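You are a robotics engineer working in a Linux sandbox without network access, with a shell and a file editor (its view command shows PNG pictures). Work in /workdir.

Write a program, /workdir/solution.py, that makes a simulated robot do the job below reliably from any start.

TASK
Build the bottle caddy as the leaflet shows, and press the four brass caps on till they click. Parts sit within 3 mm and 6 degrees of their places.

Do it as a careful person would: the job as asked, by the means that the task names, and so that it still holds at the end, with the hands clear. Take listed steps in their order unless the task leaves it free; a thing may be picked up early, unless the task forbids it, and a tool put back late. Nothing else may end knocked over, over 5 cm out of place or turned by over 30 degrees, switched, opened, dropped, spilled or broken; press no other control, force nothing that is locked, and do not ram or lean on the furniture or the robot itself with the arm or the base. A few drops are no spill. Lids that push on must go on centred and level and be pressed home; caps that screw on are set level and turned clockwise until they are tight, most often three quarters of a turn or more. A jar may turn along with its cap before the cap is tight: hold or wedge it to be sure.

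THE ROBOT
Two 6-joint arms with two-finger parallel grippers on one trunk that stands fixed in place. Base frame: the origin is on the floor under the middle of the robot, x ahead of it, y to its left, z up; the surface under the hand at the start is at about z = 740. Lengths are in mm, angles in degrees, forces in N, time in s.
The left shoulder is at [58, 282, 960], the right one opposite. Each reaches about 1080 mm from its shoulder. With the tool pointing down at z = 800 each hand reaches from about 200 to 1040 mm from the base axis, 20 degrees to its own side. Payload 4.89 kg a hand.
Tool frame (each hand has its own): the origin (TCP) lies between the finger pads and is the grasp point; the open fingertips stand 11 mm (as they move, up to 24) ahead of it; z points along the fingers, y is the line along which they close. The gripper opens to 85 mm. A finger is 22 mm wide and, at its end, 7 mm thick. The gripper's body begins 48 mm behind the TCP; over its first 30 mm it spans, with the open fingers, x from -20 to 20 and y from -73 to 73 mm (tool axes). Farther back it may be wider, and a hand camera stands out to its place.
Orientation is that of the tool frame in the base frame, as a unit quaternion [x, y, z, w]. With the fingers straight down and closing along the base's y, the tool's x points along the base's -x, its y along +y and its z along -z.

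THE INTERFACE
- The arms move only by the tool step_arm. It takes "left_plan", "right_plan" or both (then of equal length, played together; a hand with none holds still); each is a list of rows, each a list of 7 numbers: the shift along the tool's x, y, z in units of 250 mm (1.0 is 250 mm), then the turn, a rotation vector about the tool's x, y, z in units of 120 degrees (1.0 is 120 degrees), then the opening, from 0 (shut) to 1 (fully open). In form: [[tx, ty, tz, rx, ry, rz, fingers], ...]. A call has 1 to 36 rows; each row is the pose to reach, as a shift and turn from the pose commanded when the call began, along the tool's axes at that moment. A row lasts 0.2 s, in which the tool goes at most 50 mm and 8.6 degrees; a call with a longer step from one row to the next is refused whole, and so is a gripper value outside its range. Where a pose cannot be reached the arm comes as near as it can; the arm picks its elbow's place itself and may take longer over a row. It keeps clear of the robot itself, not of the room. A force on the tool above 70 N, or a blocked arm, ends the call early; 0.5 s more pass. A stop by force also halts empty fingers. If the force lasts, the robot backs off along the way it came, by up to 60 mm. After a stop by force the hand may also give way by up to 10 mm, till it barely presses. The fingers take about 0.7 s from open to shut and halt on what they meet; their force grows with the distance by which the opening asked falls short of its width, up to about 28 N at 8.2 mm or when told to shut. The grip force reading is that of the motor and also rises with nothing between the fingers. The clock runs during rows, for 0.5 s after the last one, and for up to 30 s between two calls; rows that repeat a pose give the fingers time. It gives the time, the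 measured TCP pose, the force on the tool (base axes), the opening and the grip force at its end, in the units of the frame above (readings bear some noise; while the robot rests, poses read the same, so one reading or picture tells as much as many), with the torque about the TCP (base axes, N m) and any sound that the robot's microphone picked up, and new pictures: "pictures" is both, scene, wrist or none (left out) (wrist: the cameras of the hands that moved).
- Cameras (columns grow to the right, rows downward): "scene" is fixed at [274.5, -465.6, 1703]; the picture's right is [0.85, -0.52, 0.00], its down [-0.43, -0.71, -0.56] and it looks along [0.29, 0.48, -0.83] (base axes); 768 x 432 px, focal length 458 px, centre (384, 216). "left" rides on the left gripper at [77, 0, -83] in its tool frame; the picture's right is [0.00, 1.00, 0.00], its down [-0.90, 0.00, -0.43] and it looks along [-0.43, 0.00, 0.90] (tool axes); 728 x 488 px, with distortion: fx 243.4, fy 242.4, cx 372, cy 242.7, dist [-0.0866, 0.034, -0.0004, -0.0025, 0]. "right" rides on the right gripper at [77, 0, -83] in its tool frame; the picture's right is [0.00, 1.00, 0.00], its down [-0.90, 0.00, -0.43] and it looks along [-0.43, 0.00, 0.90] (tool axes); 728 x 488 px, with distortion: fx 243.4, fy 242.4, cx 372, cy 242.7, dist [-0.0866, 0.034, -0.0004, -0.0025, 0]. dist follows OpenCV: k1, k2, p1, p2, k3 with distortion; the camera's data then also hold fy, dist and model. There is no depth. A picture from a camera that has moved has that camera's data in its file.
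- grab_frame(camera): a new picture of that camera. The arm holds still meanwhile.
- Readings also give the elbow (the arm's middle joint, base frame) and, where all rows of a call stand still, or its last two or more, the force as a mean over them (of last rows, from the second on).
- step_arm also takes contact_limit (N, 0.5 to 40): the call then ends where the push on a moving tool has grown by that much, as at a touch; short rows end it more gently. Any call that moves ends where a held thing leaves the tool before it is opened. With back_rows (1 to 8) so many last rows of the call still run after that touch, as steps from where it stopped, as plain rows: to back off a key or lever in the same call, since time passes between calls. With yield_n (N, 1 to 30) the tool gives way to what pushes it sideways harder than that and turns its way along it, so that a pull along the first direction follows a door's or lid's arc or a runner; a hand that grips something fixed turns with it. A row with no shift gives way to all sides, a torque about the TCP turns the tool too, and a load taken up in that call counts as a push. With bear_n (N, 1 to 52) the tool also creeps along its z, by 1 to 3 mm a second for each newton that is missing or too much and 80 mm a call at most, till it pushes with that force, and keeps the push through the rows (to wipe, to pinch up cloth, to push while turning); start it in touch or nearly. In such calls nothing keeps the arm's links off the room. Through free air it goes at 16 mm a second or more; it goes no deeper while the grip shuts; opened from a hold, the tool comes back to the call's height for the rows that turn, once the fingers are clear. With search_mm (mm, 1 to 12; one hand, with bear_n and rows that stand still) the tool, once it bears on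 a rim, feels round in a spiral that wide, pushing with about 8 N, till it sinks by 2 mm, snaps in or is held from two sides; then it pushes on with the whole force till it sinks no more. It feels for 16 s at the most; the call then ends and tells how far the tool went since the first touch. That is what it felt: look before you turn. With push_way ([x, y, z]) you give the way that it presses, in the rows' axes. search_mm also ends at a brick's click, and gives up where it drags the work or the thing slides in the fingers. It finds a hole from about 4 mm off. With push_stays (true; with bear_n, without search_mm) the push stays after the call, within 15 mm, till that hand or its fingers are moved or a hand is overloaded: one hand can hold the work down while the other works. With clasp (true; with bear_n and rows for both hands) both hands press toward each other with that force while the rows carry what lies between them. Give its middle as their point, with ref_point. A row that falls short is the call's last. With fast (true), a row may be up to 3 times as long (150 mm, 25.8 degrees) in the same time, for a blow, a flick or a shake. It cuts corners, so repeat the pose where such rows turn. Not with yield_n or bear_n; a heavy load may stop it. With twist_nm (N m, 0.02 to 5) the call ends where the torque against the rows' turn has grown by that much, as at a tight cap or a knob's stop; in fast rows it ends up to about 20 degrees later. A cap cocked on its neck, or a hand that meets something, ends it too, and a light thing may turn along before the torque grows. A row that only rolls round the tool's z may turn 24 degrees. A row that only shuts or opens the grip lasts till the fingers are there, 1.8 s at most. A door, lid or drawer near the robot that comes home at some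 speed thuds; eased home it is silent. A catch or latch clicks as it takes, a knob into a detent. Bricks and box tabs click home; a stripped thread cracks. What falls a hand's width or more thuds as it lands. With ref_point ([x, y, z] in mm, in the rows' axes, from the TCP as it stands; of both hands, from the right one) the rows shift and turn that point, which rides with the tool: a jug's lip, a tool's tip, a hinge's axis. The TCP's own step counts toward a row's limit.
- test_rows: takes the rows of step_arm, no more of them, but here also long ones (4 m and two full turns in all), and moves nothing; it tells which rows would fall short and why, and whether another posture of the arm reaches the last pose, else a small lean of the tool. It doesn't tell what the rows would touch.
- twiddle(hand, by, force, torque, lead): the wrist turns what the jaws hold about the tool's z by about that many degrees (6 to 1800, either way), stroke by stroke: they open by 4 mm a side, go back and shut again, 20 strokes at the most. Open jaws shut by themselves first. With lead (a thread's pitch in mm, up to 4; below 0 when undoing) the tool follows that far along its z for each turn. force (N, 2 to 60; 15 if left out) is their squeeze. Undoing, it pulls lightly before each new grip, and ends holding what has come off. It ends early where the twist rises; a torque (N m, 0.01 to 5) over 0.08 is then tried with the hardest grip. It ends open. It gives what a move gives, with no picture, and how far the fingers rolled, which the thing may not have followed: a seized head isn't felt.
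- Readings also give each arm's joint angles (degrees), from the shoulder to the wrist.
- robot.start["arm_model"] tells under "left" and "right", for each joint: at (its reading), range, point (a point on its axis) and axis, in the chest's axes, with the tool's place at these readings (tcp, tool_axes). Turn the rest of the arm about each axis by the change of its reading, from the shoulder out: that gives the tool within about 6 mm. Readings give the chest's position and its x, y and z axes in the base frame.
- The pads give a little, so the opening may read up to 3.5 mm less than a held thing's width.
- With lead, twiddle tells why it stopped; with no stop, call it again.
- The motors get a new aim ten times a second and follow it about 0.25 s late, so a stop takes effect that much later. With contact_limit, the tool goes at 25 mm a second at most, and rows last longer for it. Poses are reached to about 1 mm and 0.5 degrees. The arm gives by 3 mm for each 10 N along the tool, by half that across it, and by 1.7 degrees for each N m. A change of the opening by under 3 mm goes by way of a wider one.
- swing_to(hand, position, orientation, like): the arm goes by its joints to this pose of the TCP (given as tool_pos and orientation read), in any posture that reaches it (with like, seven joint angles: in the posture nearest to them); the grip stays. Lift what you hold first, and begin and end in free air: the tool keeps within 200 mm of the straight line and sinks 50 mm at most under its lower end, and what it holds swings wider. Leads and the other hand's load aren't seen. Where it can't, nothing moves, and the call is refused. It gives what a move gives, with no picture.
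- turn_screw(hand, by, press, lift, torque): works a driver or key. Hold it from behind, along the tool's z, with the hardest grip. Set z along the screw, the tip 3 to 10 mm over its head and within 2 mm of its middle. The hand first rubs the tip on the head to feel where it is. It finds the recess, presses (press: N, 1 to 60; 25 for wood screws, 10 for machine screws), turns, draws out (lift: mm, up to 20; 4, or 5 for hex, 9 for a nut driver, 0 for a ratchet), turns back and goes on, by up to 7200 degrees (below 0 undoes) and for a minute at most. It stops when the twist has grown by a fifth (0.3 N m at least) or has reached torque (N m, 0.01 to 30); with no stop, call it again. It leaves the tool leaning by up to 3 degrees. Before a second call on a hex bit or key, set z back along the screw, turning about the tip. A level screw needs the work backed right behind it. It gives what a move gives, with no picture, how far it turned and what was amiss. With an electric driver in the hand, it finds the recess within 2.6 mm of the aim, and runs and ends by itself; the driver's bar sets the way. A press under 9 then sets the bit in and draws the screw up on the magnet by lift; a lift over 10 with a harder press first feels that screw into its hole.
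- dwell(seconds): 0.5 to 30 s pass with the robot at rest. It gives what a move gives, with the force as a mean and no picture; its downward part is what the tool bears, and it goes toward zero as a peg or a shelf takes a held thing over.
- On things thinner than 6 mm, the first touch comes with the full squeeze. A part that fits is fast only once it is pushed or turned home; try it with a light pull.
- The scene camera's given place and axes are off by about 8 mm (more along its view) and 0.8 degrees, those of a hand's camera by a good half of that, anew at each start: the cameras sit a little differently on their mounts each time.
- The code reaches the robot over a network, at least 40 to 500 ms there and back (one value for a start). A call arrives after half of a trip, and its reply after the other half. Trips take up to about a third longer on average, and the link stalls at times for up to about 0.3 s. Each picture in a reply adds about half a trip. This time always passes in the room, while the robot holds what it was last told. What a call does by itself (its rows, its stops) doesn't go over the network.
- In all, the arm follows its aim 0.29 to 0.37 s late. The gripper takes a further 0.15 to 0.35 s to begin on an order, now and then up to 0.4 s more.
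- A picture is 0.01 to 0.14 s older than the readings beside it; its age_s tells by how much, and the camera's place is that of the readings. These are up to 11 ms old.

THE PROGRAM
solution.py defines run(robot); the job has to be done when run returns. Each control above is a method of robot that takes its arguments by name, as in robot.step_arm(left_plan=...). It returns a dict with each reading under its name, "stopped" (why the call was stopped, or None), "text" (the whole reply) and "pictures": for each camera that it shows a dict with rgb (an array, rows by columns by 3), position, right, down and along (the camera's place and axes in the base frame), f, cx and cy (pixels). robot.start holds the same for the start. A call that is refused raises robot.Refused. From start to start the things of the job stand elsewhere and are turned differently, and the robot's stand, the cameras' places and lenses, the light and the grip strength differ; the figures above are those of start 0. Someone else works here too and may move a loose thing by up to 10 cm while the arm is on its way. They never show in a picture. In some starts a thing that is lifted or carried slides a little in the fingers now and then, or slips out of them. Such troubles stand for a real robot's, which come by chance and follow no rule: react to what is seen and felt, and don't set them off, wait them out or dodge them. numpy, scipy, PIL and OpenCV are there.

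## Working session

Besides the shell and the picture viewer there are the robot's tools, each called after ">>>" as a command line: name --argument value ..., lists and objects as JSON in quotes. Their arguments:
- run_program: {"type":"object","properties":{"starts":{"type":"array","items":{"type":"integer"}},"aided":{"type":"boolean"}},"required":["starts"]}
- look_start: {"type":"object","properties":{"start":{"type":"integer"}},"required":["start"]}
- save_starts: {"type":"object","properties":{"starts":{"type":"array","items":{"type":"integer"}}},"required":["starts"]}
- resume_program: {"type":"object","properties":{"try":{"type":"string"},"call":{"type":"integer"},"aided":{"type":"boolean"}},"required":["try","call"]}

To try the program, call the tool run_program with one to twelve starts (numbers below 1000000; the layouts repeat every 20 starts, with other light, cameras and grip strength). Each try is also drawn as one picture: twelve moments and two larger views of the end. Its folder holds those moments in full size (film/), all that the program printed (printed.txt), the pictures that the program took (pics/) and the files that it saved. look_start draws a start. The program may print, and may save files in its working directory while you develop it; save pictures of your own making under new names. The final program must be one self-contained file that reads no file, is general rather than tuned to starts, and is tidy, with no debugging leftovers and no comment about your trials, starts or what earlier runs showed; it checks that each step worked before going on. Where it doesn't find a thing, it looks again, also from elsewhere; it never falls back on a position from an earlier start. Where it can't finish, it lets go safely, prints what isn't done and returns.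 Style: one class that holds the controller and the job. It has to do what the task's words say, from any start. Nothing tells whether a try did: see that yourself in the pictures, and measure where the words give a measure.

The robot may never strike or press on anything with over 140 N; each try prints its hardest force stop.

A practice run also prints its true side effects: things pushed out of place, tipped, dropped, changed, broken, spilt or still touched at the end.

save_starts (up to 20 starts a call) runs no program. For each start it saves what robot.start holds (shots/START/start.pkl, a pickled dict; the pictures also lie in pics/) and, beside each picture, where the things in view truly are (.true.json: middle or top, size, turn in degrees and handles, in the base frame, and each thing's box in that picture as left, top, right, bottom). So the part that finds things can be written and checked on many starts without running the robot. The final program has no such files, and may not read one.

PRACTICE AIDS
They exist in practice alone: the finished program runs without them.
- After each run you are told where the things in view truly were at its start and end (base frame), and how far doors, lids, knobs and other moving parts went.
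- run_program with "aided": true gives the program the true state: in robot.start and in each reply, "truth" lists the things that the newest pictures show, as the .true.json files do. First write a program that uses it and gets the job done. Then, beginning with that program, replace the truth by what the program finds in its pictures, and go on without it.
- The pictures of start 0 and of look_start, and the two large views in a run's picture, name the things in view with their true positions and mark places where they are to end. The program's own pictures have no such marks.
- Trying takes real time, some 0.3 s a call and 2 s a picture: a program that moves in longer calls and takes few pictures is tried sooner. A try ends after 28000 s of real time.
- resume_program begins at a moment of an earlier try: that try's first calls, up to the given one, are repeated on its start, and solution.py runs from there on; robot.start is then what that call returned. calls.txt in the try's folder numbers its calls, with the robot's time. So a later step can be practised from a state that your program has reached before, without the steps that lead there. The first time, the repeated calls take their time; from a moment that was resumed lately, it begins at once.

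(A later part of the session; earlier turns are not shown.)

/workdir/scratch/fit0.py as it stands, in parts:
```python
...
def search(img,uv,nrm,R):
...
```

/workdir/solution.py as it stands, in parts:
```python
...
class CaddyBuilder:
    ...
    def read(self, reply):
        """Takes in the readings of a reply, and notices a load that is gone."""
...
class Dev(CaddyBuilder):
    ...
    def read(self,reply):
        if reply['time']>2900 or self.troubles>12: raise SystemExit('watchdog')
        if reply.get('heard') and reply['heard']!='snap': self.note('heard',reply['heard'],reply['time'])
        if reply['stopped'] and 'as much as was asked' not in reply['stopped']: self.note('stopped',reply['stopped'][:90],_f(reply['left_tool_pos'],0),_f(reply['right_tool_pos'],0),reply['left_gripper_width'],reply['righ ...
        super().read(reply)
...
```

```bash
cd /workdir && cat src/d_job.py | sed -n 1,430p
```

```text
    # ------------------------------------------------------------ finding

    def look_down(self, hand, spots):
        self.take_turn(hand)
        return [self.look(hand) for x, y in spots
                if any(self.travel(hand, self.within_reach(hand, hand_pose((x, y, z), pitch=-20))) for z in (1020, 1080))]

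    def survey(self, shift=(0, 0)):
        return [view for hand in HANDS for view in self.look_down(hand, np.add(SURVEY[hand], shift))]

    def searches(self, thing, views):
        """Views with the area to search in them: those given, else some from above the place
        where a thing was, and then views of the whole table from ever other places."""
        if views:
            yield views, WORK_AREA
        else:
            x, y, _ = thing.pose[:3, 3]
            spots = [(x + 30, y - 140), (x + 190, y), (x + 30, y + 140)]
            yield self.look_down("left" if y > 40 else "right", spots), ((x - 260, x + 260), (y - 260, y + 260))
        for shift in ((-60, 70), (50, -80), (0, 0)):
            yield self.survey(shift), WORK_AREA

    def sightings(self, thing, views, area):
        """The poses at which the views show such a thing, other than the known ones; the clearest first."""
        others, form, results = self.obstacles(), self.whole(thing), []
        variants = [pose((x, 0, 0), yaw) for x in (0, -37, 37) for yaw in (0, 180)] if thing.kind == "rack" else [pose()]
        for rank, guess in enumerate([thing.pose] + candidates(thing.kind, views, area, others)):
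            if thing.kind != "leaflet" and abs(yaw_of(inverse(thing.pose) @ guess)) > 90:
                guess = guess @ pose(yaw=180)
            near = clearest(views, placed(guess, thing.form.skin), others, 2 if self.calibrated else 1)
            for variant in variants:
                found = fit(near, form, guess @ variant, (7, 7, 0.3 if self.calibrated else 5, 0, 0, 2.5), others)
                if found.support > SEEN and found.count > 15:
                    results.append((found.support - 0.03 * rank, raised(found.pose, guess[2, 3] - found.pose[2, 3])))
        poses = []
        for _, matrix in sorted(results, key=lambda result: -result[0]):
            if gap(placed(matrix, thing.form.skin), others) > -4:
                poses.append(matrix)
                others = others + bodies_of(thing.form, matrix)
        return poses

    def find(self, things, views=()):
        """Looks on the table for those of some things that are lost, until all are found."""
        lost = [thing for thing in things if thing.lost]
        for views, area in self.searches(lost[0], views) if lost else ():
            for kind in dict.fromkeys(thing.kind for thing in lost):
                alike = [thing for thing in lost if thing.kind == kind]
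                for thing, matrix in zip(alike, self.sightings(alike[0], views, area)):
                    self.put(thing, matrix)
            lost = [thing for thing in lost if thing.lost]
            if not lost:
                return
        if lost:
            raise RuntimeError("not found: " + ", ".join(thing.kind for thing in lost))

    def calibration_views(self, hand):
        side, centre = SIDE[hand], self.base.pose[:3, 3]
        x, y, _ = centre - self.shoulder[hand]
        ahead = np.degrees(np.arctan2(y, x))
        views = []
        for yaw, pitch, across, distance in ((0, -15, 150, 220), (0, 25, 0, 190), (0, -15, -150, 220), (0, -38, 0, 180),
                                             (-90, -38, 0, 180), (-90, 0, 0, 110), (90, 0, 0, 110), (90, -38, 0, 180),
                                             (160, -10, 0, 150)):
            tool = hand_pose(centre, ahead + side * yaw, pitch) @ pose((-45, side * across, -distance))
            for lift in range(0, 150, 30):
                tried = self.within_reach(hand, raised(tool, lift), 10)
                if self.room(hand, tried, self.obstacles()) >= 35 and self.travel(hand, tried):
                    views.append(self.look(hand))
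                    break
        return views

    def calibrate_camera(self, hand):
        """Finds how a camera sits on its hand. Returns the views that it took."""
        for _ in range(3):
            self.find([self.base])
            self.take_turn(hand)
            views = self.calibration_views(hand)
            found = calibrate(views, self.base.pose, self.obstacles(self.base)) if len(views) > 4 else None
            if found and min(found.supports) > 0.35 and np.median(found.supports) > 0.6:
                self.mount[hand], self.base.pose = found.mount, found.pose
                return views
            self.lose(self.base)
        raise RuntimeError(f"the {hand} camera could not be calibrated")

    def turn_posts(self, views):
        """Finds which way the grooves of the posts face; they are all packed alike."""
        posts, merits = self.of_kind("post"), np.zeros(4)
        for post in posts:
            others = self.obstacles(post)
            near = clearest(views, placed(post.pose, post.form.skin), others, 3)
            merits += [fit(near, post.form, post.pose @ turn, (2, 2, 0.5, 0.5, 0.5, 2), others).support
                       for turn in HANDLING["post"].turns]
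        for post in posts:
            post.pose = post.pose @ HANDLING["post"].turns[merits.argmax()]

    def take_stock(self):
        """Finds all things and calibrates both cameras. The table reaches at least as far as the things do."""
        views = self.survey()
        self.find(self.furniture.values(), views)
        views += self.calibrate_camera("right") + self.calibrate_camera("left")
        self.calibrated = True
        for view in views:
            view.camera = view.tool @ self.mount[view.hand]
        for thing in (self.furniture[kind] for kind in ("leaflet", "rack", "stand")):
            near = clearest(views, placed(thing.pose, thing.form.skin), self.obstacles(*self.group(thing)), 3)
            if self.measure(thing, near, (6, 6, 0, 0, 0, 1)).support < SURE and thing.kind in STOCK:
                self.lose(thing)
        self.find(self.furniture.values(), views)
        self.turn_posts(views)
        self.find(self.parts, views)
        self.table = solid(np.concatenate([placed(thing.pose, thing.form.skin) for thing in self.things]))

    # ------------------------------------------------------------ finding again

    def look_around(self, point, rise):
        """Views of a spot from all sides."""
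        views = []
        for hand in HANDS:
            self.take_turn(hand)
            for azimuth, slope in ((35, 0.57), (90, 0.73), (145, 0.57), (-90, 0.13)):
                tools = [self.within_reach(hand, looking_at(point, SIDE[hand] * azimuth, slope * rise, rise + more))
                         for more in (0, 50, 100)]
                if any(self.room(hand, tool, self.obstacles()) > 30 and self.travel(hand, tool, 85) for tool in tools):
                    views.append(self.look(hand))
        return views

    def vacant(self, part, holder):
        """The places for a part, on the base or in its store, that no other part takes up."""
        places = SEATS[part.kind] if holder is self.base else [
            place for kind, place in STOCK[holder.kind] if HANDLING[kind].thickness == HANDLING[part.kind].thickness]
        taken = [(inverse(holder.pose) @ other.pose)[:3, 3] for other in self.parts if other.holder is holder and other is not part]
        return [place for place in places if all(length(place[:3, 3] - point) > 25 for point in taken)]

    def homes(self, part):
        holders = filter(None, (self.base, self.furniture.get(HANDLING[part.kind].store)))
        return [(holder, place) for holder in holders for place in self.vacant(part, holder)]

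    def trace(self, part, views, *guesses):
        """The fit of a lost part that some views bear out best: at a guess, in a vacant place, or lying anyhow.
        The leaflet's drawings look like parts, so it is screened off."""
        screen = (SHAPES["leaflet"], self.furniture["leaflet"].pose @ pose((-12, 0, 0)))
        known = compound([(thing.form, thing.pose) for thing in self.known()] + [screen])
        fits = [close_fit(views, part.form, holder.pose @ place @ way, (3, 1.5, 1, 1.5, 0.5, 1), known.solids)
                for (holder, place), way in product(self.homes(part), POSTURES.get(part.kind, [pose()]))]
        fits += [best_fit(views, part.form, [guess], known.solids) for guess in guesses]
        fits += (stray_caps if part.kind == "cap" else stray_wood)(views, part.form, known)
        return surest(fits)

    def take_in(self, part):
        """Notes what a part that was found again stands in, and whether it is built in; a cap has to have clicked."""
        how, clicked, part.seat = HANDLING[part.kind], part.seat is not None, None
        for holder, place in self.homes(part):
            misses = [np.abs(offset(holder.pose @ place @ turn, part.pose)) for turn in how.turns]
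            if any((miss < (20, 5, how.entry + 4, 16, 5, 16)).all() for miss in misses):
                part.holder = holder
                seat, miss = min(((place @ turn, miss) for turn, miss in zip(how.symmetry, misses)), key=lambda pair: pair[1][5])
                if holder is self.base and miss[5] < 16 and self.sits_in(part, seat) and (clicked or part.kind != "cap"):
                    part.seat = seat

    def has_risen(self, part, views):
        """Whether a post has been drawn out of its hole by a side that rubbed in its groove; if so, that is noted."""
        if part.kind != "post" or part.seat is None:
            return False
        seated, risen = (fit(views, part.form, raised(self.base.pose @ part.seat, height), (spread, spread, 1, 0.7, 0.7, spread),
                             self.obstacles(part)) for height, spread in ((0, 2), (TENON, 3)))
        if risen.count > 60 and risen.support > max(SURE, seated.support + 0.15):
            part.pose, part.seat = risen.pose, None
        return part.seat is None

    def check_neighbours(self, part, views):
        """Gives up as lost the parts that the views of a fallen one no longer show in their places."""
        for other in self.known(part, *self.furniture.values()):
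            points, others = placed(other.pose, other.form.skin), self.obstacles(other)
            if gap(points, bodies_of(part.form, part.pose), 100) < 100:
                near, ways = clearest(views, points, others, 3), LEANS if other.kind == "divider" else [pose()]
                found = surest(fit(near, other.form, other.pose @ way, (2, 2, 1, 1.5, 1, 1), others) for way in ways)
                if not self.has_risen(other, near) and found.count > 60 and found.support < GONE:
                    self.lose(other)

    def locate(self, part):
        """Finds a part that has fallen or been moved, near where it was or ever farther off, and makes sure from close by."""
        last = part.pose[:2, 3]
        for x, y in [last] + sorted(SEARCH, key=lambda spot: length(spot - last)):
            found = self.trace(part, self.look_around(np.array([x, y, TABLE + 30]), 300))
            if found.support > SEEN:
                self.put(part, found.pose)
                views = self.look_around(placed(part.pose, part.form.middle), 190)
                self.lose(part)
                found = self.trace(part, views, found.pose)
                if found.support > SURE:
                    self.put(part, rested(part.kind, found.pose))
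                    self.take_in(part)
                    self.check_neighbours(part, views)
                    return
        raise LookupError(f"a {part.kind} is nowhere on the table")

    # ------------------------------------------------------------ measuring

    def measure(self, thing, views, spread, point=(0, 0, 0), widen=1):
        """Refines a thing's pose from some views; the fit that it returns tells whether the thing was seen.
        spread holds about a point of the thing, and is widened by a factor if the fit is poor."""
        form, others, pivot = self.whole(thing), self.obstacles(*self.group(thing)), thing.pose @ pose(point)
        found = fit(views, form, thing.pose, spread, others, pivot)
        if found.support < 0.7 and widen > 1:
            wider = fit(views, form, thing.pose, np.multiply(spread, widen), others, pivot)
            found = wider if wider.support > found.support + 0.1 else found
        crowded = len(self.group(thing)) > 1 or thing.holder is self.furniture["rack"]
        found.seen = found.support > (GONE if crowded else SEEN)
        if found.seen:
            self.put(thing, found.pose)
        return found

    def measure_base(self, views):
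        return self.measure(self.base, views, (2, 2, 0, 0, 0, 1), widen=4)

    def post_watcher(self, hand, goal, height):
        """Brings the free hand to where its camera sees best how the other one's load comes down from a height to a goal."""
        part, watcher, choices = self.load[hand], OTHER[hand], []
        stops = (raised(goal, height), goal)
        points = np.concatenate([placed(stop, part.form.skin[::len(part.form.skin) // 60 + 1]) for stop in stops])
        tools = [stop @ inverse(part.grip) for stop in stops]
        above, below = (bodies_of(gripper_shape(round(self.width[hand])), tool) for tool in tools)
        screens, bodies = self.obstacles() + above, self.surroundings(watcher) + above + below
        for azimuth, rise in product(range(30, 151, 20), (120, 220)):
            tool = looking_at(points.mean(0), SIDE[watcher] * azimuth, 300, rise)
            if self.spare_reach(watcher, tool) > 10 and self.room(watcher, tool, bodies) > 30:
                eye = (tool @ MOUNT)[:3, 3]
                facing = abs(tools[0][:3, 1] @ unit(eye - points.mean(0)))
                choices.append(((0.3 + facing) * (1 - hidden(eye, points, screens, -1).mean()), tool))
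        return any(self.travel(watcher, tool, 85) for _, tool in sorted(choices, key=lambda choice: -choice[0])[:4])

    def measure_grip(self, views, part, tool, widen, slide, turn=0):
        """Where a part sits between the pads, if it has slid down and turned by about so much; they leave
        it three ways to move. The wider the search, the more of its edges have to bear the result out."""
        bare = [SimpleNamespace(**{**vars(view), "hands": view.fingers}) for view in views]
        guess = tool @ pose(-slide * unit(tool[2, :3] * (1, 0, 1)), pitch=turn) @ part.grip
        spread = np.array([2.0 * widen, 0.2, 2.0 * widen, 0.2, 2.0 * widen, 0.2])
        found = fit(bare, part.form, guess, spread, self.obstacles(), tool)
        found.support *= min(1, found.count / (12 if widen == 1 else 80)) * (depth_of(part.form, inverse(found.pose) @ tool) > 3)
        return found

    def update_grip(self, hand, own_view=None, tolerance=1.0, felt=0.0):
        """Follows the load if it has slid or turned; felt is the slide that an early touch suggests.
        The hand's own camera sees the load edge on, and counts for little."""
        part, views = self.load[hand], [own_view or self.look(hand), self.look(OTHER[hand])]
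        views[0] = SimpleNamespace(**{**vars(views[0]), "weight": 0.03})
        tool, depth = self.tool[hand], depth_of(part.form, inverse(part.grip))
        found = surest(self.measure_grip(views, part, tool, 1, slide) for slide in ((0, felt) if 3 < felt < depth - 12 else (0,)))
        for slides, turns, enough in ((np.arange(0, np.clip(depth, 1, 40), 12), [0], 0.8), ([0], (-28, -16, 16, 28), SEEN)):
            if found.support < enough:
                wider = surest(self.measure_grip(views, part, tool, 4, *guess) for guess in product(slides, turns))
                found = wider if wider.support > max(SURE, found.support + 0.1) else found
        grip = inverse(tool) @ found.pose
        change = offset(np.eye(4), grip @ inverse(part.grip))
        if found.support > SEEN and max(np.abs(change[[0, 2, 4]]) / (1.0, 1.5, 0.8)) > tolerance:
            part.grip, part.pose = grip, found.pose

    def entry(self, kind):
        """The height over its seat at which a part meets its guides; a post that comes after the sides has to pass them."""
        late = kind == "post" and any(side.seat is not None for side in self.of_kind("long side"))
        return POST_HEIGHT if late else HANDLING[kind].entry

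    def anchors(self, kind, seat):
        """The built parts that a part is to slide into or onto, each with the point of it that counts."""
        if kind == "handle":
            return [(divider, (0, 0, 77)) for divider in self.of_kind("divider")]
        if kind in ("divider", "post"):
            return []
        posts = sorted(self.of_kind("post"), key=lambda post: length(post.seat[:2, 3] - seat[:2, 3]))
        height = POST_HEIGHT if "side" in kind else DOWEL_TOP
        return [(post, (0, 0, height)) for post in posts[:1 if kind == "cap" else 2]]

    def goal_for(self, kind, seat):
        """A seat's pose in the room, moved to suit the way that its anchors really stand."""
        goal, anchors = self.base.pose @ seat, self.anchors(kind, seat)
        if not anchors:
            return goal
        meant = np.array([placed(self.base.pose @ thing.seat, point) for thing, point in anchors])
        real = np.array([placed(thing.pose, point) for thing, point in anchors])
        headings = [np.angle(complex(*(points[-1] - points[0])[:2]), deg=True) for points in (meant, real)]
        return shifted(goal, (real - meant).mean(0) * (1, 1, 0)) @ pose(yaw=wrapped(headings[1] - headings[0]))

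    def misfit(self, part, goal):
        """How far a part is from a goal at its middle, and how far too high at its highest corner."""
        errors = placed(part.pose, part.form.corners) - placed(goal, part.form.corners)
        return length(errors.mean(0)), errors[:, 2].max()

    def sits_in(self, part, seat):
        distance, rise = self.misfit(part, self.base.pose @ seat)
        return distance < 2.8 and rise < 3.3

    # ------------------------------------------------------------ planning

    def cost_at(self, hand, tool, opening, bodies, lift):
        """How awkward it is to bring the hand to a pose and away from it; infinite if it cannot be done."""
        tilt, points = tilt_of(tool @ DOWN), gripper_shape(opening).skin
        if tilt > MOST_TILT + 8 or placed(tool, points)[:, 2].min() < TABLE + 0.5:
            return np.inf
        ways = (raised, backed) if tilt > 5 else (raised,)
        spare = min(self.spare_reach(hand, way(tool, distance)) for way in ways for distance in (0, lift))
        if spare < 2:
            return np.inf
        room = min(25, self.arm_room(hand, tool, bodies) - 4)
        for distance, way in product((0, 30, 70), ways):
            room = gap(placed(way(tool, distance), points), bodies, room) if room >= 0.5 else 0
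        if room < 0.5:
            return np.inf
        tries = sum(other == hand and length(offset(before, tool)) < 8 for other, before in self.tried)
        return (self.posture(hand, tool).turn / 90) ** 2 + 20 / spare + 25 / room + 8 * tries

    def best_opening(self, hand, tool, thickness, bodies, lift):
        """The cost of a pose with the fingers well open or, in a tight spot, barely; and that opening."""
        wide, narrow = opening_for(thickness), opening_for(thickness, 5)
        cost = self.cost_at(hand, tool, wide, bodies, lift)
        return (cost, wide) if cost < 6 else min((cost, wide), (6 + self.cost_at(hand, tool, narrow, bodies, lift), narrow))

    def holds(self, part, place, grasps, bodies=None, hands=HANDS):
        """The ways to take hold of a part at a place by some grasps."""
        bodies = self.obstacles(part) if bodies is None else bodies
        for grasp, hand in product(grasps, hands):
            lift = depth_of(part.form, grasp.pose) + 15
            cost, opening = self.best_opening(hand, place @ grasp.pose, grasp.thickness, bodies, lift)
            if cost < np.inf:
                yield SimpleNamespace(part=part, hand=hand, grasp=grasp, opening=opening, cost=cost + grasp.cost)

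    def plan(self, holds, goal, turns, lift):
        """The handiest of some holds for bringing a part to a pose, in one of some turns; or None."""
        costs, plans = {}, []
        for hold in holds:
            bodies = self.obstacles(hold.part)
            for turn in turns:
                tool = goal @ turn @ hold.grasp.pose
                key = (hold.hand, *(tool[:3].round(1) + 0.0).flat)
                costs[key] = costs.get(key) or self.best_opening(hold.hand, tool, hold.grasp.thickness, bodies, lift)
                plans.append(SimpleNamespace(hold=hold, turn=turn, goal=goal @ turn, opening=costs[key][1],
                                             cost=hold.cost + costs[key][0], giver=None))
        return cheapest(plans)

    def plan_seat(self, part, place, seat):
        how = HANDLING[part.kind]
        return self.plan(self.holds(part, levelled(place), how.grasps), self.base.pose @ seat, how.symmetry, how.entry + 15)

    def later_cost(self, part, place):
        """How awkward it is to pick a part up from a place on the table once the caddy stands."""
        bodies = bodies_of(SHAPES["finished caddy"], self.base.pose)
        bodies += [body for thing in self.furniture.values() for body in bodies_of(thing.form, thing.pose)]
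        least = np.inf
        for hold in self.holds(part, levelled(place), HANDLING[part.kind].grasps, bodies):
            least = min(least, hold.cost)
            if least < AWKWARD:
                break
        return least

    def free_places(self, part):
        """Where a part can be left: vacant places of its store, else on the table. Those come
        first that lie midway between the arms, have room around them and were not tried in vain."""
        store, bodies = self.furniture.get(HANDLING[part.kind].store), self.obstacles(part)
        if store:
            places = [(store.pose @ place, 0) for place in self.vacant(part, store)]
        else:
            places = [pose((x, y, TABLE), yaw) for x in range(360, 760, 25) for y in range(-400, 400, 25)
                      for yaw in ((0,) if part.kind == "cap" else (0, 90, 45, 135))]
            places = [(place, gap(placed(place, part.form.skin), bodies, 100)) for place in places
                      if encloses(self.table, placed(raised(place, 1), part.form.corners))]

        def drawback(place, room):
            tries = sum(length(place[:2, 3] - tool[:2, 3]) < 18 for _, tool in self.tried)
            return length(place[:2, 3] - (500, 0)) - 2 * room + 100 * max(0, tries - 1)

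        for place, room in sorted(places, key=lambda each: drawback(*each)):
            if store or room > 30 and self.later_cost(part, place) < AWKWARD:
                yield place

    def ways_down(self, part, places):
        """Stances to leave a part in, the best first, each with its places and the turns there. A cap that
        cannot be righted at once is laid on its side, if possible so that it can be righted next, or just moved."""
        turns = HANDLING[part.kind].turns
        spots = [(place, turns) for place in places]
        yield from ((stance, spots) for stance in STANCES.get(part.kind, [pose()]))
        if part.kind == "cap":
            grasps = pinches("cap", (CAP_ON_SIDE, 2), (STANCES["cap"][-1], 0))[:12]

            def can_be_righted(place):
                return all(any(hold.cost - hold.grasp.cost < AWKWARD / 2
                               for hold in self.holds(part, place @ pose(yaw=yaw) @ CAP_ON_SIDE, grasps)) for yaw in (-20, 20))

            handy = [(place, [turn for turn in turns if can_be_righted(place @ turn)]) for place in places[:12]]
            yield from ((CAP_ON_SIDE @ roll, each) for each in (handy, spots) for roll in turns)
            yield CAP_ON_HEAD, spots

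    def plan_down(self, hold, stance, spots):
        """The plan for leaving a part in a stance, at the first of some places that suits a hold; or None."""
        return next(filter(None, (self.plan([hold], place, [turn @ stance for turn in turns], 50) for place, turns in spots)), None)

    def plan_hand_over(self, giver, grasps, places):
        """The plan for the other hand to take a part from a hold, by one of some grasps, and to put it down; or None."""
        part, taker, bodies = giver.part, OTHER[giver.hand], self.obstacles(giver.part)
        for grasp in (grasp for grasp in grasps if can_meet(giver.grasp, grasp)):
            frame = meeting_frame(**{giver.hand: giver.grasp.pose, taker: grasp.pose})
            for meeting in (each @ inverse(frame) for each in MEETINGS):
                holds = [*self.holds(part, meeting, [giver.grasp], bodies, [giver.hand]),
                         *self.holds(part, meeting, [grasp], bodies, [taker])]
                if len(holds) == 2:
                    plan = self.plan_down(holds[1], *next(self.ways_down(part, places)))
                    if plan:
                        plan.giver, plan.meeting, plan.cost = giver, meeting, plan.cost + giver.cost + holds[0].cost
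                        return plan
                    break
        return None

    def plan_relay(self, part, holds, seat=None):
        """How to bring a part to a free place, with one hand or by way of both; with a seat, to a place from
        which a hand can take it there. holds gives the holds of the part that also suit some stances."""
        places = list(islice((place for place in self.free_places(part) if seat is None or self.plan_seat(part, place, seat)), 24))
        for stance, spots in self.ways_down(part, places):
            plans = (self.plan_down(hold, stance, spots) for hold in islice(holds((stance, 0)), 80))
            plan = cheapest(islice(filter(None, plans), 16))
            if plan:
                return plan
        givers = list(islice(holds(), 60))
        for grasps in (HANDLING[part.kind].grasps, pinches(part.kind, (pose(), 0))):
            plan = cheapest(islice(filter(None, (self.plan_hand_over(giver, grasps, places) for giver in givers)), 6))
            if plan:
                return plan
        return None

    def plans_to_shove(self, part):
        """Ways for shut fingers to push a part straight over the table, to where it can be pinched."""
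        points, middle = placed(part.pose, part.form.skin), placed(part.pose, part.form.middle)
```

```bash
cd /workdir && cat src/d_job.py | sed -n 430,850p; cat src/z_run.py
```

```text
        points, middle = placed(part.pose, part.form.skin), placed(part.pose, part.form.middle)
        bodies, others, grasps = self.obstacles(), self.obstacles(part), pinches(part.kind, (part.pose, TABLE))[:120]
        ahead = np.angle(complex(*part.pose[:2, np.abs(part.pose[2, :3]).argmin()]), deg=True)
        for heading, distance in product(ahead + np.arange(0, 360, 90), range(40, 161, 40)):
            way = pose(yaw=heading)[:3, 0]
            if (any(gap(points + along * way, others) < -4 for along in range(10, distance + 1, 10))
                    or not encloses(self.table, np.r_[(middle + distance * way)[:2], TABLE + 1])):
                continue
            hold = cheapest(islice(self.holds(part, shifted(part.pose, distance * way), grasps), 20))
            behind = pose((*middle[:2], TABLE), heading) @ pose((((points - middle) @ way).min() - 20, 0, 2))
            for hand, aside, yaw, pitch in product(HANDS, (0, -7, 7), range(0, 360, 90), (0, -25, 25)) if hold else ():
                start = backed(behind @ hand_pose((0, aside, abs(pitch) / 5), yaw, pitch), finger_tip(0))
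                cost = self.cost_at(hand, start, 0, bodies, 40) + max(
                    self.cost_at(hand, shifted(start, along * way), 0, others, 40) for along in range(10, distance + 11, 20))
                yield SimpleNamespace(hand=hand, start=start, way=way, distance=distance,
                                      cost=cost + hold.cost + distance / 10 + abs(aside) / 2)

    # ------------------------------------------------------------ handling

    def grasp_pose(self, hold):
        """The hand's pose for a hold; a part that leans in its holder is taken as if it stood straight under the hand."""
        part, grasp = hold.part, hold.grasp.pose
        if self.astray(part):
            return part.pose @ grasp
        return pose(placed(part.pose, grasp[:3, 3]), yaw_of(part.pose)) @ pose(-grasp[:3, 3]) @ grasp

    def beside(self, hand, tool, across, back=0):
        """Poses to either side of a pose."""
        return [self.within_reach(hand, tool @ pose((0, side * across, -back))) for side in (-1, 1)]

    def sight(self, hold):
        """Comes down over a part and measures it from two places."""
        hand, part, views = hold.hand, hold.part, []
        spread = (3, 3, 0.5, 1, 0.3, 2) if part.holder else (3, 3, 0.5, 0, 0, 0 if part.kind == "cap" else 2)
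        point = (0, 0, part.form.corners[:, 2].max())
        if self.astray(part):
            spread, point = (1, 1, 1, 0.3, 0.3, 0.3), part.form.middle
        for across, height in ((70 if part.holder is self.furniture["rack"] else 0, 70), (0, 15)):
            nearest = backed(self.grasp_pose(hold), depth_of(part.form, hold.grasp.pose) + 15)
            tool = backed(nearest, height)
            self.go(hand, *self.beside(hand, tool, across), self.within_reach(hand, raised(tool, 30)), nearest, opening=hold.opening)
            views.append(self.look(hand))
            found = self.measure(part, views, spread, point, widen=3)
            if not found.seen and (len(views) == 2 or found.count > 15):
                for thing in filter(None, (part.holder, part)):
                    self.lose(thing)
                raise RuntimeError(f"the {part.kind} is not where it was")

    def close_on(self, hand, tool, hover):
        """Brings the open hand along its fingers to a pose and shuts it there; where
        that draws the hand aside, it follows. Tells whether it got there."""
        self.settle(hand, backed(tool, hover))
        blocked = self.move(hand, backed(self.aim[hand], -hover), contact_limit=5)
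        short = offset(self.tool[hand], tool)[2]
        if blocked and short > 3:
            return False
        if blocked or abs(short) > 1:
            self.move(hand, backed(self.aim[hand], 1.5 if blocked else -short), contact_limit=5)
        before = self.tool[hand]
        self.grip(hand, 0)
        drawn = offset(before, self.tool[hand])[1]
        if abs(drawn) > 1:
            self.move(hand, self.aim[hand] @ pose((0, drawn, 0)))
        return True

    def take_hold(self, hold):
        """Grips a part. Returns its pose in the hand."""
        hand, part, grasp = hold.hand, hold.part, hold.grasp
        reached = self.close_on(hand, self.grasp_pose(hold), max(22, depth_of(part.form, grasp.pose) + 5))
        if not reached or abs(self.width[hand] - grasp.thickness + 0.7) > 2.5:
            self.release(hand, hold.opening)
            if part.grip is None:
                self.lose(part)
            raise RuntimeError(f"the fingers did not get hold of the {part.kind}")
        return nudge(offset(self.tool[hand], part.pose @ grasp.pose) * (1, 0, 1, 0, 1, 0)) @ inverse(grasp.pose)

    def take_load(self, hold, grip):
        part = hold.part
        self.load[hold.hand], part.grip, part.span, part.holder, part.seat = part, grip, hold.grasp.thickness, None, None

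    def pick(self, hold, lift=None):
        hand, part = hold.hand, hold.part
        lift = lift or max(35, (self.entry(part.kind) + 12) * (part.holder is self.base))
        self.tried.append((hand, self.grasp_pose(hold)))
        self.take_turn(hand)
        self.sight(hold)
        self.take_load(hold, self.take_hold(hold))
        self.move(hand, raised(self.aim[hand], lift), step=12)

    def release(self, hand, opening):
        """Lets go, at first only by a crack so that the part comes to rest upright, and withdraws."""
        if self.load[hand]:
            self.unload(self.load[hand])
        self.play(hand, [self.aim[hand]] * 6, self.width[hand] + 3.5)
        self.grip(hand, opening)
        self.move(hand, backed(self.aim[hand], 70), step=20)

    def hand_over(self, plan):
        """Passes a part from one hand to the other in the air."""
        giver, hold, part = plan.giver.hand, plan.hold, plan.hold.part
        self.tried.append((hold.hand, plan.meeting @ hold.grasp.pose))
        self.go(giver, plan.meeting @ inverse(part.grip))
        self.post_watcher(giver, plan.meeting, 0)
        self.update_grip(giver)
        self.go(hold.hand, backed(self.grasp_pose(hold), depth_of(part.form, hold.grasp.pose) + 40), opening=hold.opening)
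        self.update_grip(giver)
        grip = self.take_hold(hold)
        self.release(giver, opening_for(part.span))
        self.take_load(hold, grip)
        self.park(giver)

    def aim_at(self, hand, seat):
        """Carries the load to its seat, and measures the caddy and the grip on the way down."""
        part, entry = self.load[hand], self.entry(self.load[hand].kind)
        anchors, views = self.anchors(part.kind, seat), []
        for across, height, tolerance in ((70, 70, 4), (0, 22, 1)):
            tool = raised(self.goal_for(part.kind, seat), entry + height) @ inverse(part.grip)
            choices = sorted(self.beside(hand, tool, across), reverse=bool(anchors),
                             key=lambda choice: length(choice[:2, 3] - self.base.pose[:2, 3]))
            self.go(hand, *choices, self.within_reach(hand, raised(tool, 15)))
            views.append(self.look(hand))
            found = self.measure_base(views)
            gone, risen = [self.base] if found.count > 100 and not found.seen else [], []
            for thing, point in anchors:
                found = self.measure(thing, views, (1, 1, 0.05, 0.7, 0.7, 1), point)
                if len(views) == 2 and found.count > 60 and part.kind not in ("short rail", "cap"):
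                    risen += [thing] if self.has_risen(thing, views) else []
                    gone += [thing] if thing.seat is not None and found.support < GONE else []
            if gone or risen:
                self.move(hand, self.within_reach(hand, raised(self.aim[hand], 100)))
                for thing in gone[:1]:
                    self.lose(thing)
                raise RuntimeError(f"the {(gone + risen)[0].kind} is not where it was")
            goal = self.goal_for(part.kind, seat)
            self.post_watcher(hand, goal, entry + 22)
            self.update_grip(hand, views[-1], tolerance)
        return goal

    def height_over(self, hand, goal):
        return self.load[hand].pose[2, 3] - goal[2, 3]

    def lower(self, hand, goal, height, speed, push=4):
        """Lowers the load toward a height over its goal. Tells whether a push stopped it."""
        drop = self.height_over(hand, goal) - height
        return drop > 0 and bool(self.move(hand, raised(self.aim[hand], -drop), step=speed / 5, contact_limit=push))

    def wiggle(self, hand, radius):
        """Presses lightly and goes round in small circles. Returns the push that is left."""
        centre = raised(self.aim[hand], min(0, self.tool[hand][2, 3] - 1.5 - self.aim[hand][2, 3]))
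        angles = np.linspace(0, 3.5 * np.pi, 21) if radius else []
        circles = [shifted(centre, radius * min(1, 0.3 + a / 4) * np.array([np.cos(a), np.sin(a), 0])) for a in angles]
        self.play(hand, circles + [centre] * 4)
        return self.force[hand][2]

    def rock_in(self, hand, goal, aside):
        """Sets a short rail between the long ones, one end after the other, each drawn clear of its shoulder."""
        stops = [shifted(goal @ pose((along, 0, height), pitch=pitch), 3 * np.asarray(aside)) @ inverse(self.load[hand].grip)
                 for along, height, pitch in ((-2.5, 12, 2.2), (-2.5, 7.5, 2.2), (2.5, 7.5, 2.2), (2.5, 3.5, 0))]
        if not self.move(hand, *stops, step=1.2, turn=0.7, contact_limit=8):
            self.move(hand, raised(goal, 3) @ inverse(self.load[hand].grip), step=2)

    def slide_in(self, hand, goal, entry, aside):
        """Lowers the load until it rests at its goal, or on a rim that wiggling does not clear. Once
        it is in its guides it is kept a little aside, away from the parts that it has to pass."""
        self.play(hand, [self.aim[hand]] * 3)
        free = self.force[hand][2]
        for _ in range(7):
            if not self.lower(hand, goal, entry - 5, 6) and self.force[hand][2] - free < 2:
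                if length(aside) and self.load[hand].kind == "short rail":
                    self.rock_in(hand, goal, aside)
                elif length(aside):
                    self.move(hand, shifted(self.aim[hand], aside))
                aside = (0, 0, 0)
                if not self.lower(hand, goal, 3, 15):
                    self.lower(hand, goal, -6, 6)
            if self.clicked or self.height_over(hand, goal) < 1.5:
                return
            if all(self.wiggle(hand, radius) - free > 1.5 or self.clicked for radius in (0, 1.5, 2.8)):
                return

    def insert(self, hand, goal, entry, aside=(0, 0, 0), click=False):
        """Brings the load down to its goal; where it meets a rim, it is lifted and tried a little aside.
        If it stops just short a second time, that is put down to the grip, which is known less well.
        One that has been levered round in the fingers is drawn out at once."""
        part, height, allowed = self.load[hand], entry, 3
        self.clicked = False
        for along, across in ((0, 0), (0, 0), (0, 1.2), (0, -1.2), (1.5, 0), (-1.5, 0)):
            self.settle(hand, raised(goal @ pose((along, across, 0)), height + 3) @ inverse(part.grip))
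            self.slide_in(hand, goal, height, aside)
            for push in (7, 10) if click else ():
                if not self.clicked and self.height_over(hand, goal) < 5:
                    self.lower(hand, goal, -8, 4, push)
            if not self.clicked and abs(self.height_over(hand, goal)) > 2.2:
                self.update_grip(hand, felt=self.height_over(hand, goal))
            rise = self.misfit(part, goal)[1]
            if self.clicked if click else rise < allowed:
                return
            if tilt_of(inverse(goal) @ part.pose) > 10:
                break
            allowed = np.clip(entry - 2.5, 3, 5.5) if entry else 8
            height = entry if click or rise > entry - 12 else rise + 2
            self.move(hand, raised(self.aim[hand], max(4, height + 6 - self.height_over(hand, goal))))
        lowest = (placed(part.pose, part.form.corners) - placed(goal, part.form.corners))[:, 2].min()
        self.move(hand, raised(self.aim[hand], entry + 12 - lowest), step=10)
        raise RuntimeError(f"the {part.kind} did not go in")

    def put_down(self, plan):
        """Leaves the load at the free place of a plan."""
        hand, part = plan.hold.hand, plan.hold.part
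        store = HANDLING[part.kind].store
        if plan.giver:
            self.hand_over(plan)
        self.tried.append((hand, plan.goal @ plan.hold.grasp.pose))
        self.go(hand, self.within_reach(hand, raised(plan.goal, STORE_DEPTH[store] + 45) @ inverse(part.grip)))
        self.post_watcher(hand, plan.goal, STORE_DEPTH[store] + 45)
        self.update_grip(hand)
        self.insert(hand, plan.goal, STORE_DEPTH[store])
        self.release(hand, plan.opening)
        part.pose, part.holder = rested(part.kind, plan.goal), self.furniture.get(store)

    def let_go(self, hand):
        """Lowers the load until it touches something, and leaves it there."""
        part = self.load[hand]
        self.move(hand, raised(self.aim[hand], TABLE - placed(part.pose, part.form.corners)[:, 2].min()), contact_limit=5)
        self.release(hand, opening_for(part.span))

    def empty_hands(self):
        """Puts down what a hand still holds, to be looked at and gripped afresh, and opens a hand that lost its load."""
        for hand in HANDS:
            part = self.load[hand]
            if part:
                self.take_turn(hand)
                hold = SimpleNamespace(part=part, hand=hand, grasp=grasp_of(inverse(part.grip), part.span, 0), cost=0)
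                plan = self.plan_relay(part, lambda *stances: [hold])
                if plan:
                    self.put_down(plan)
                else:
                    self.let_go(hand)
                self.lose(part)
            elif self.opening[hand] == 0:
                self.release(hand, 20)

    # ------------------------------------------------------------ the job

    def relay(self, part, seat=None, limit=np.inf):
        """Moves a part to a free place; with a seat, to one from which a hand can take it there.
        The way to the part may be awkward up to a limit. Tells whether it could."""
        place = part.pose if self.astray(part) else levelled(part.pose)
        floor = placed(place, part.form.corners)[:, 2].min()

        def holds(*stances):
            grasps = HANDLING[part.kind].grasps + pinches(part.kind, (place, floor), *stances)
            return (hold for hold in self.holds(part, place, grasps) if hold.cost - hold.grasp.cost < limit)

        plan = self.plan_relay(part, holds, seat)
        if plan:
            self.pick(plan.giver or plan.hold)
            self.put_down(plan)
        return plan is not None

    def shove(self, part):
        """Pushes a part clear that lies too close to something for a finger to get between. Tells whether it could."""
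        on_table = part.holder is None and placed(part.pose, part.form.corners)[:, 2].min() < TABLE + 3
        plan = cheapest(self.plans_to_shove(part)) if on_table else None
        if plan:
            hand = plan.hand
            self.tried.append((hand, plan.start))
            self.take_turn(hand)
            self.grip(hand, 0)
            self.go(hand, raised(plan.start, 40))
            self.settle(hand, raised(plan.start, 25))
            self.lose(part)
            self.move(hand, raised(self.aim[hand], -32), step=3, contact_limit=4)
            if self.tool[hand][2, 3] < plan.start[2, 3] + 3:
                self.move(hand, raised(self.aim[hand], 3))
                self.move(hand, shifted(self.aim[hand], (plan.distance + 10) * plan.way), step=4, contact_limit=5)
                self.move(hand, shifted(self.aim[hand], -4 * plan.way))
            self.move(hand, raised(self.aim[hand], 40), step=10)
            self.grip(hand, 20)
        return plan is not None

    def recover(self):
        """Sees to it that the hands are empty, and that every part is known and stands as it should."""
        self.empty_hands()
        self.find(self.furniture.values())
        for _ in range(12):
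            lost = [part for part in self.parts if part.lost]
            astray = [part for part in self.parts if self.astray(part)]
            if lost:
                self.locate(lost[0])
            elif not astray:
                return
            else:
                moved = next(filter(self.relay, astray), None)
                if moved:
                    self.lose(moved)
                elif not any(map(self.shove, astray)):
                    raise RuntimeError(f"no hand can pick up the fallen {astray[0].kind}")
        raise RuntimeError("the parts do not stay where they are put")

    def make_room(self):
        """Moves parts away from the base while they can still be got at."""
        for part in self.parts:
            cost = 0 if part.holder else self.later_cost(part, part.pose)
            if cost > AWKWARD:
                self.relay(part, limit=cost - 6)

    def stands_at(self, part, seat):
        return part.holder is self.base and length((self.base.pose @ seat - part.pose)[:2, 3]) < 25

    def choose(self, kind, seat):
        """The handiest plan for a seat. A part that is there already, but sits badly, goes first."""
        parts = [part for part in self.of_kind(kind) if part.seat is None]
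        parts = [part for part in parts if self.stands_at(part, seat)] or [part for part in parts if part.holder is not self.base] or parts
        for last_try in (False, True):
            plan = cheapest(filter(None, (self.plan_seat(part, part.pose, seat) for part in parts)))
            if plan:
                return plan
            if last_try or not any(self.relay(part, seat) for part in parts):
                shoved = any(map(self.shove, parts))
                raise RuntimeError(f"a {kind} had to be pushed clear" if shoved else f"no hand can bring a {kind} to its place")

    def straighten(self, divider):
        """Sets a divider upright if it leans in its groove."""
        hold = cheapest(self.holds(divider, self.base.pose @ divider.seat, HANDLING["divider"].grasps))
        for _ in range(3) if hold else ():
            hand, goal = hold.hand, self.base.pose @ divider.seat
            self.take_turn(hand)
            self.go(hand, self.within_reach(hand, raised(goal @ hold.grasp.pose, 90)))
            views, others = [self.look(hand)], self.obstacles(divider)
            found = surest(fit(views, divider.form, goal @ lean, (1, 0.5, 0.3, 2, 0.3, 0.5), others) for lean in LEANS)
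            if tilt_of(found.pose) < 2 or found.support < SEEN:
                break
            self.grip(hand, 55)
            self.close_on(hand, goal @ hold.grasp.pose, 45)
            self.release(hand, hold.opening)
            divider.pose = goal

    def sits_well(self, hand, part):
        """Looks at a part that has been let go: with the watching hand, and if need be from two more sides."""
        views, place = [self.look(OTHER[hand])], inverse(self.base.pose) @ part.pose
        for tool in [None] + self.beside(hand, self.aim[hand], 90, 30):
            if tool is not None:
                self.take_turn(hand)
                if not self.travel(hand, tool):
                    continue
                views.append(self.look(hand))
            self.measure_base(views)
            part.pose, top = self.base.pose @ place, (0, 0, part.form.corners[:, 2].max())
            if self.measure(part, views, (1.5, 1.0, 2, 1.2, 1.2, 0.7), top, widen=4).seen and self.sits_in(part, part.seat):
                return True
        return False

    def install(self, kind, seat):
        """Brings a part to a seat and checks that it sits there; a cap does once it has clicked.
        A post or divider that stands there askew is only eased up and set down again."""
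        for divider in self.of_kind("divider") if kind == "handle" else ():
            self.straighten(divider)
        plan = self.choose(kind, seat)
        hand, part, seat = plan.hold.hand, plan.hold.part, seat @ plan.turn
        if kind in POSTURES and self.stands_at(part, seat) and self.misfit(part, self.base.pose @ seat)[0] < 20:
            self.pick(plan.hold, lift=2)
            goal, entry = self.base.pose @ seat, HANDLING[kind].entry
            self.post_watcher(hand, goal, entry)
        else:
            self.pick(plan.hold)
            goal, entry = self.aim_at(hand, seat), self.entry(kind)
        outward = unit((goal[:3, 3] - self.base.pose[:3, 3]) * (1, 1, 0))
        aside = 0.8 * outward if "side" in kind or "rail" in kind else (0, 0, 0)
        self.insert(hand, goal, entry, aside, click=kind == "cap")
        self.release(hand, plan.opening)
        part.pose, part.holder, part.seat = goal, self.base, seat
        if not (self.clicked if kind == "cap" else self.sits_well(hand, part)):
            part.seat = None
            self.lose(part)
            raise RuntimeError(f"the {kind} does not sit well")

    def open_seats(self):
        """The seats that are still to be filled, in the leaflet's order; within a step, the far ones first."""
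        filled = [part.seat[:3, 3] for part in self.parts if part.seat is not None and not part.lost]
        return [(kind, seat) for kind, seats in SEATS.items()
                for seat in sorted(seats, key=lambda seat: -length((self.base.pose @ seat)[:3, 3] - self.shoulder["right"]))
                if all(length(seat[:3, 3] - point) > 1 for point in filled)]

    def advance(self):
        """Fills the next seat."""
        self.recover()
        self.make_room()
        for kind, seat in self.open_seats()[:1]:
            self.install(kind, seat)

    def persist(self, step, *arguments):
        """Does a step, and begins it anew where it went wrong. Tells whether it got done."""
        for _ in range(6):
            try:
                step(*arguments)
                return True
            except (RuntimeError, self.robot.Refused) as trouble:
                print(f"Trouble: {trouble}.")
            except LookupError as trouble:
                print(f"Giving up: {trouble}.")
                break
        return False

    def build(self):
        """Takes the leaflet's steps in their order, as far as they succeed."""
        going = self.persist(self.take_stock)
        for _ in range(2 * len(self.parts)):
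            going = going and self.open_seats() and self.persist(self.advance)

    def finish(self):
        """Lets go, takes the hands away and tells what is not done."""
        self.persist(self.empty_hands)
        for hand in HANDS:
            if self.load[hand]:
                self.persist(self.let_go, hand)
            self.persist(self.park, hand)
        left = [kind for kind, _ in self.open_seats()]
        print("Not done, still to be fitted: " + ", ".join(left) if left else "The caddy is built and all four caps clicked.")


def run(robot):
    builder = CaddyBuilder(robot)
    builder.build()
    builder.finish()
```

```bash
cd /workdir && sh build.sh z_run.py && cp solution.py scratch/final_v10.py && rm -rf scratch/src_v10 && cp -r src scratch/src_v10 && python3 - <<'E'
import ast,re,collections
s=open('solution.py').read()
t=ast.parse(s)
names=[]
for n in ast.walk(t):
    if isinstance(n,(ast.FunctionDef,ast.ClassDef)): names.append(n.name)
for n in t.body:
    if isinstance(n,ast.Assign):
        for x in n.targets:
            for y in ast.walk(x):
                if isinstance(y,ast.Name): names.append(y.id)
    if isinstance(n,(ast.Import,ast.ImportFrom)):
        for a in n.names: names.append(a.asname or a.name)
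print([n for n in set(names) if len(re.findall(r'\b'+re.escape(n)+r'\b',s))<2])
print(max(map(len,s.splitlines())), len(s.splitlines()))
print([n.name for n in ast.walk(t) if isinstance(n,ast.ClassDef)])
print([l for l in s.splitlines() if re.search(r'open\(|pickle|truth|trial|debug|start \d|print\(',l)])
E
python3 -m pyflakes solution.py 2>&1 | head
```

```text
['__init__']
143 2130
['CaddyBuilder']
['                print(f"Trouble: {trouble}.")', '                print(f"Giving up: {trouble}.")', '        print("Not done, still to be fitted: " + ", ".join(left) if left else "The caddy is built and all four caps clicked.")']
python3.13: No module named pyflakes
```

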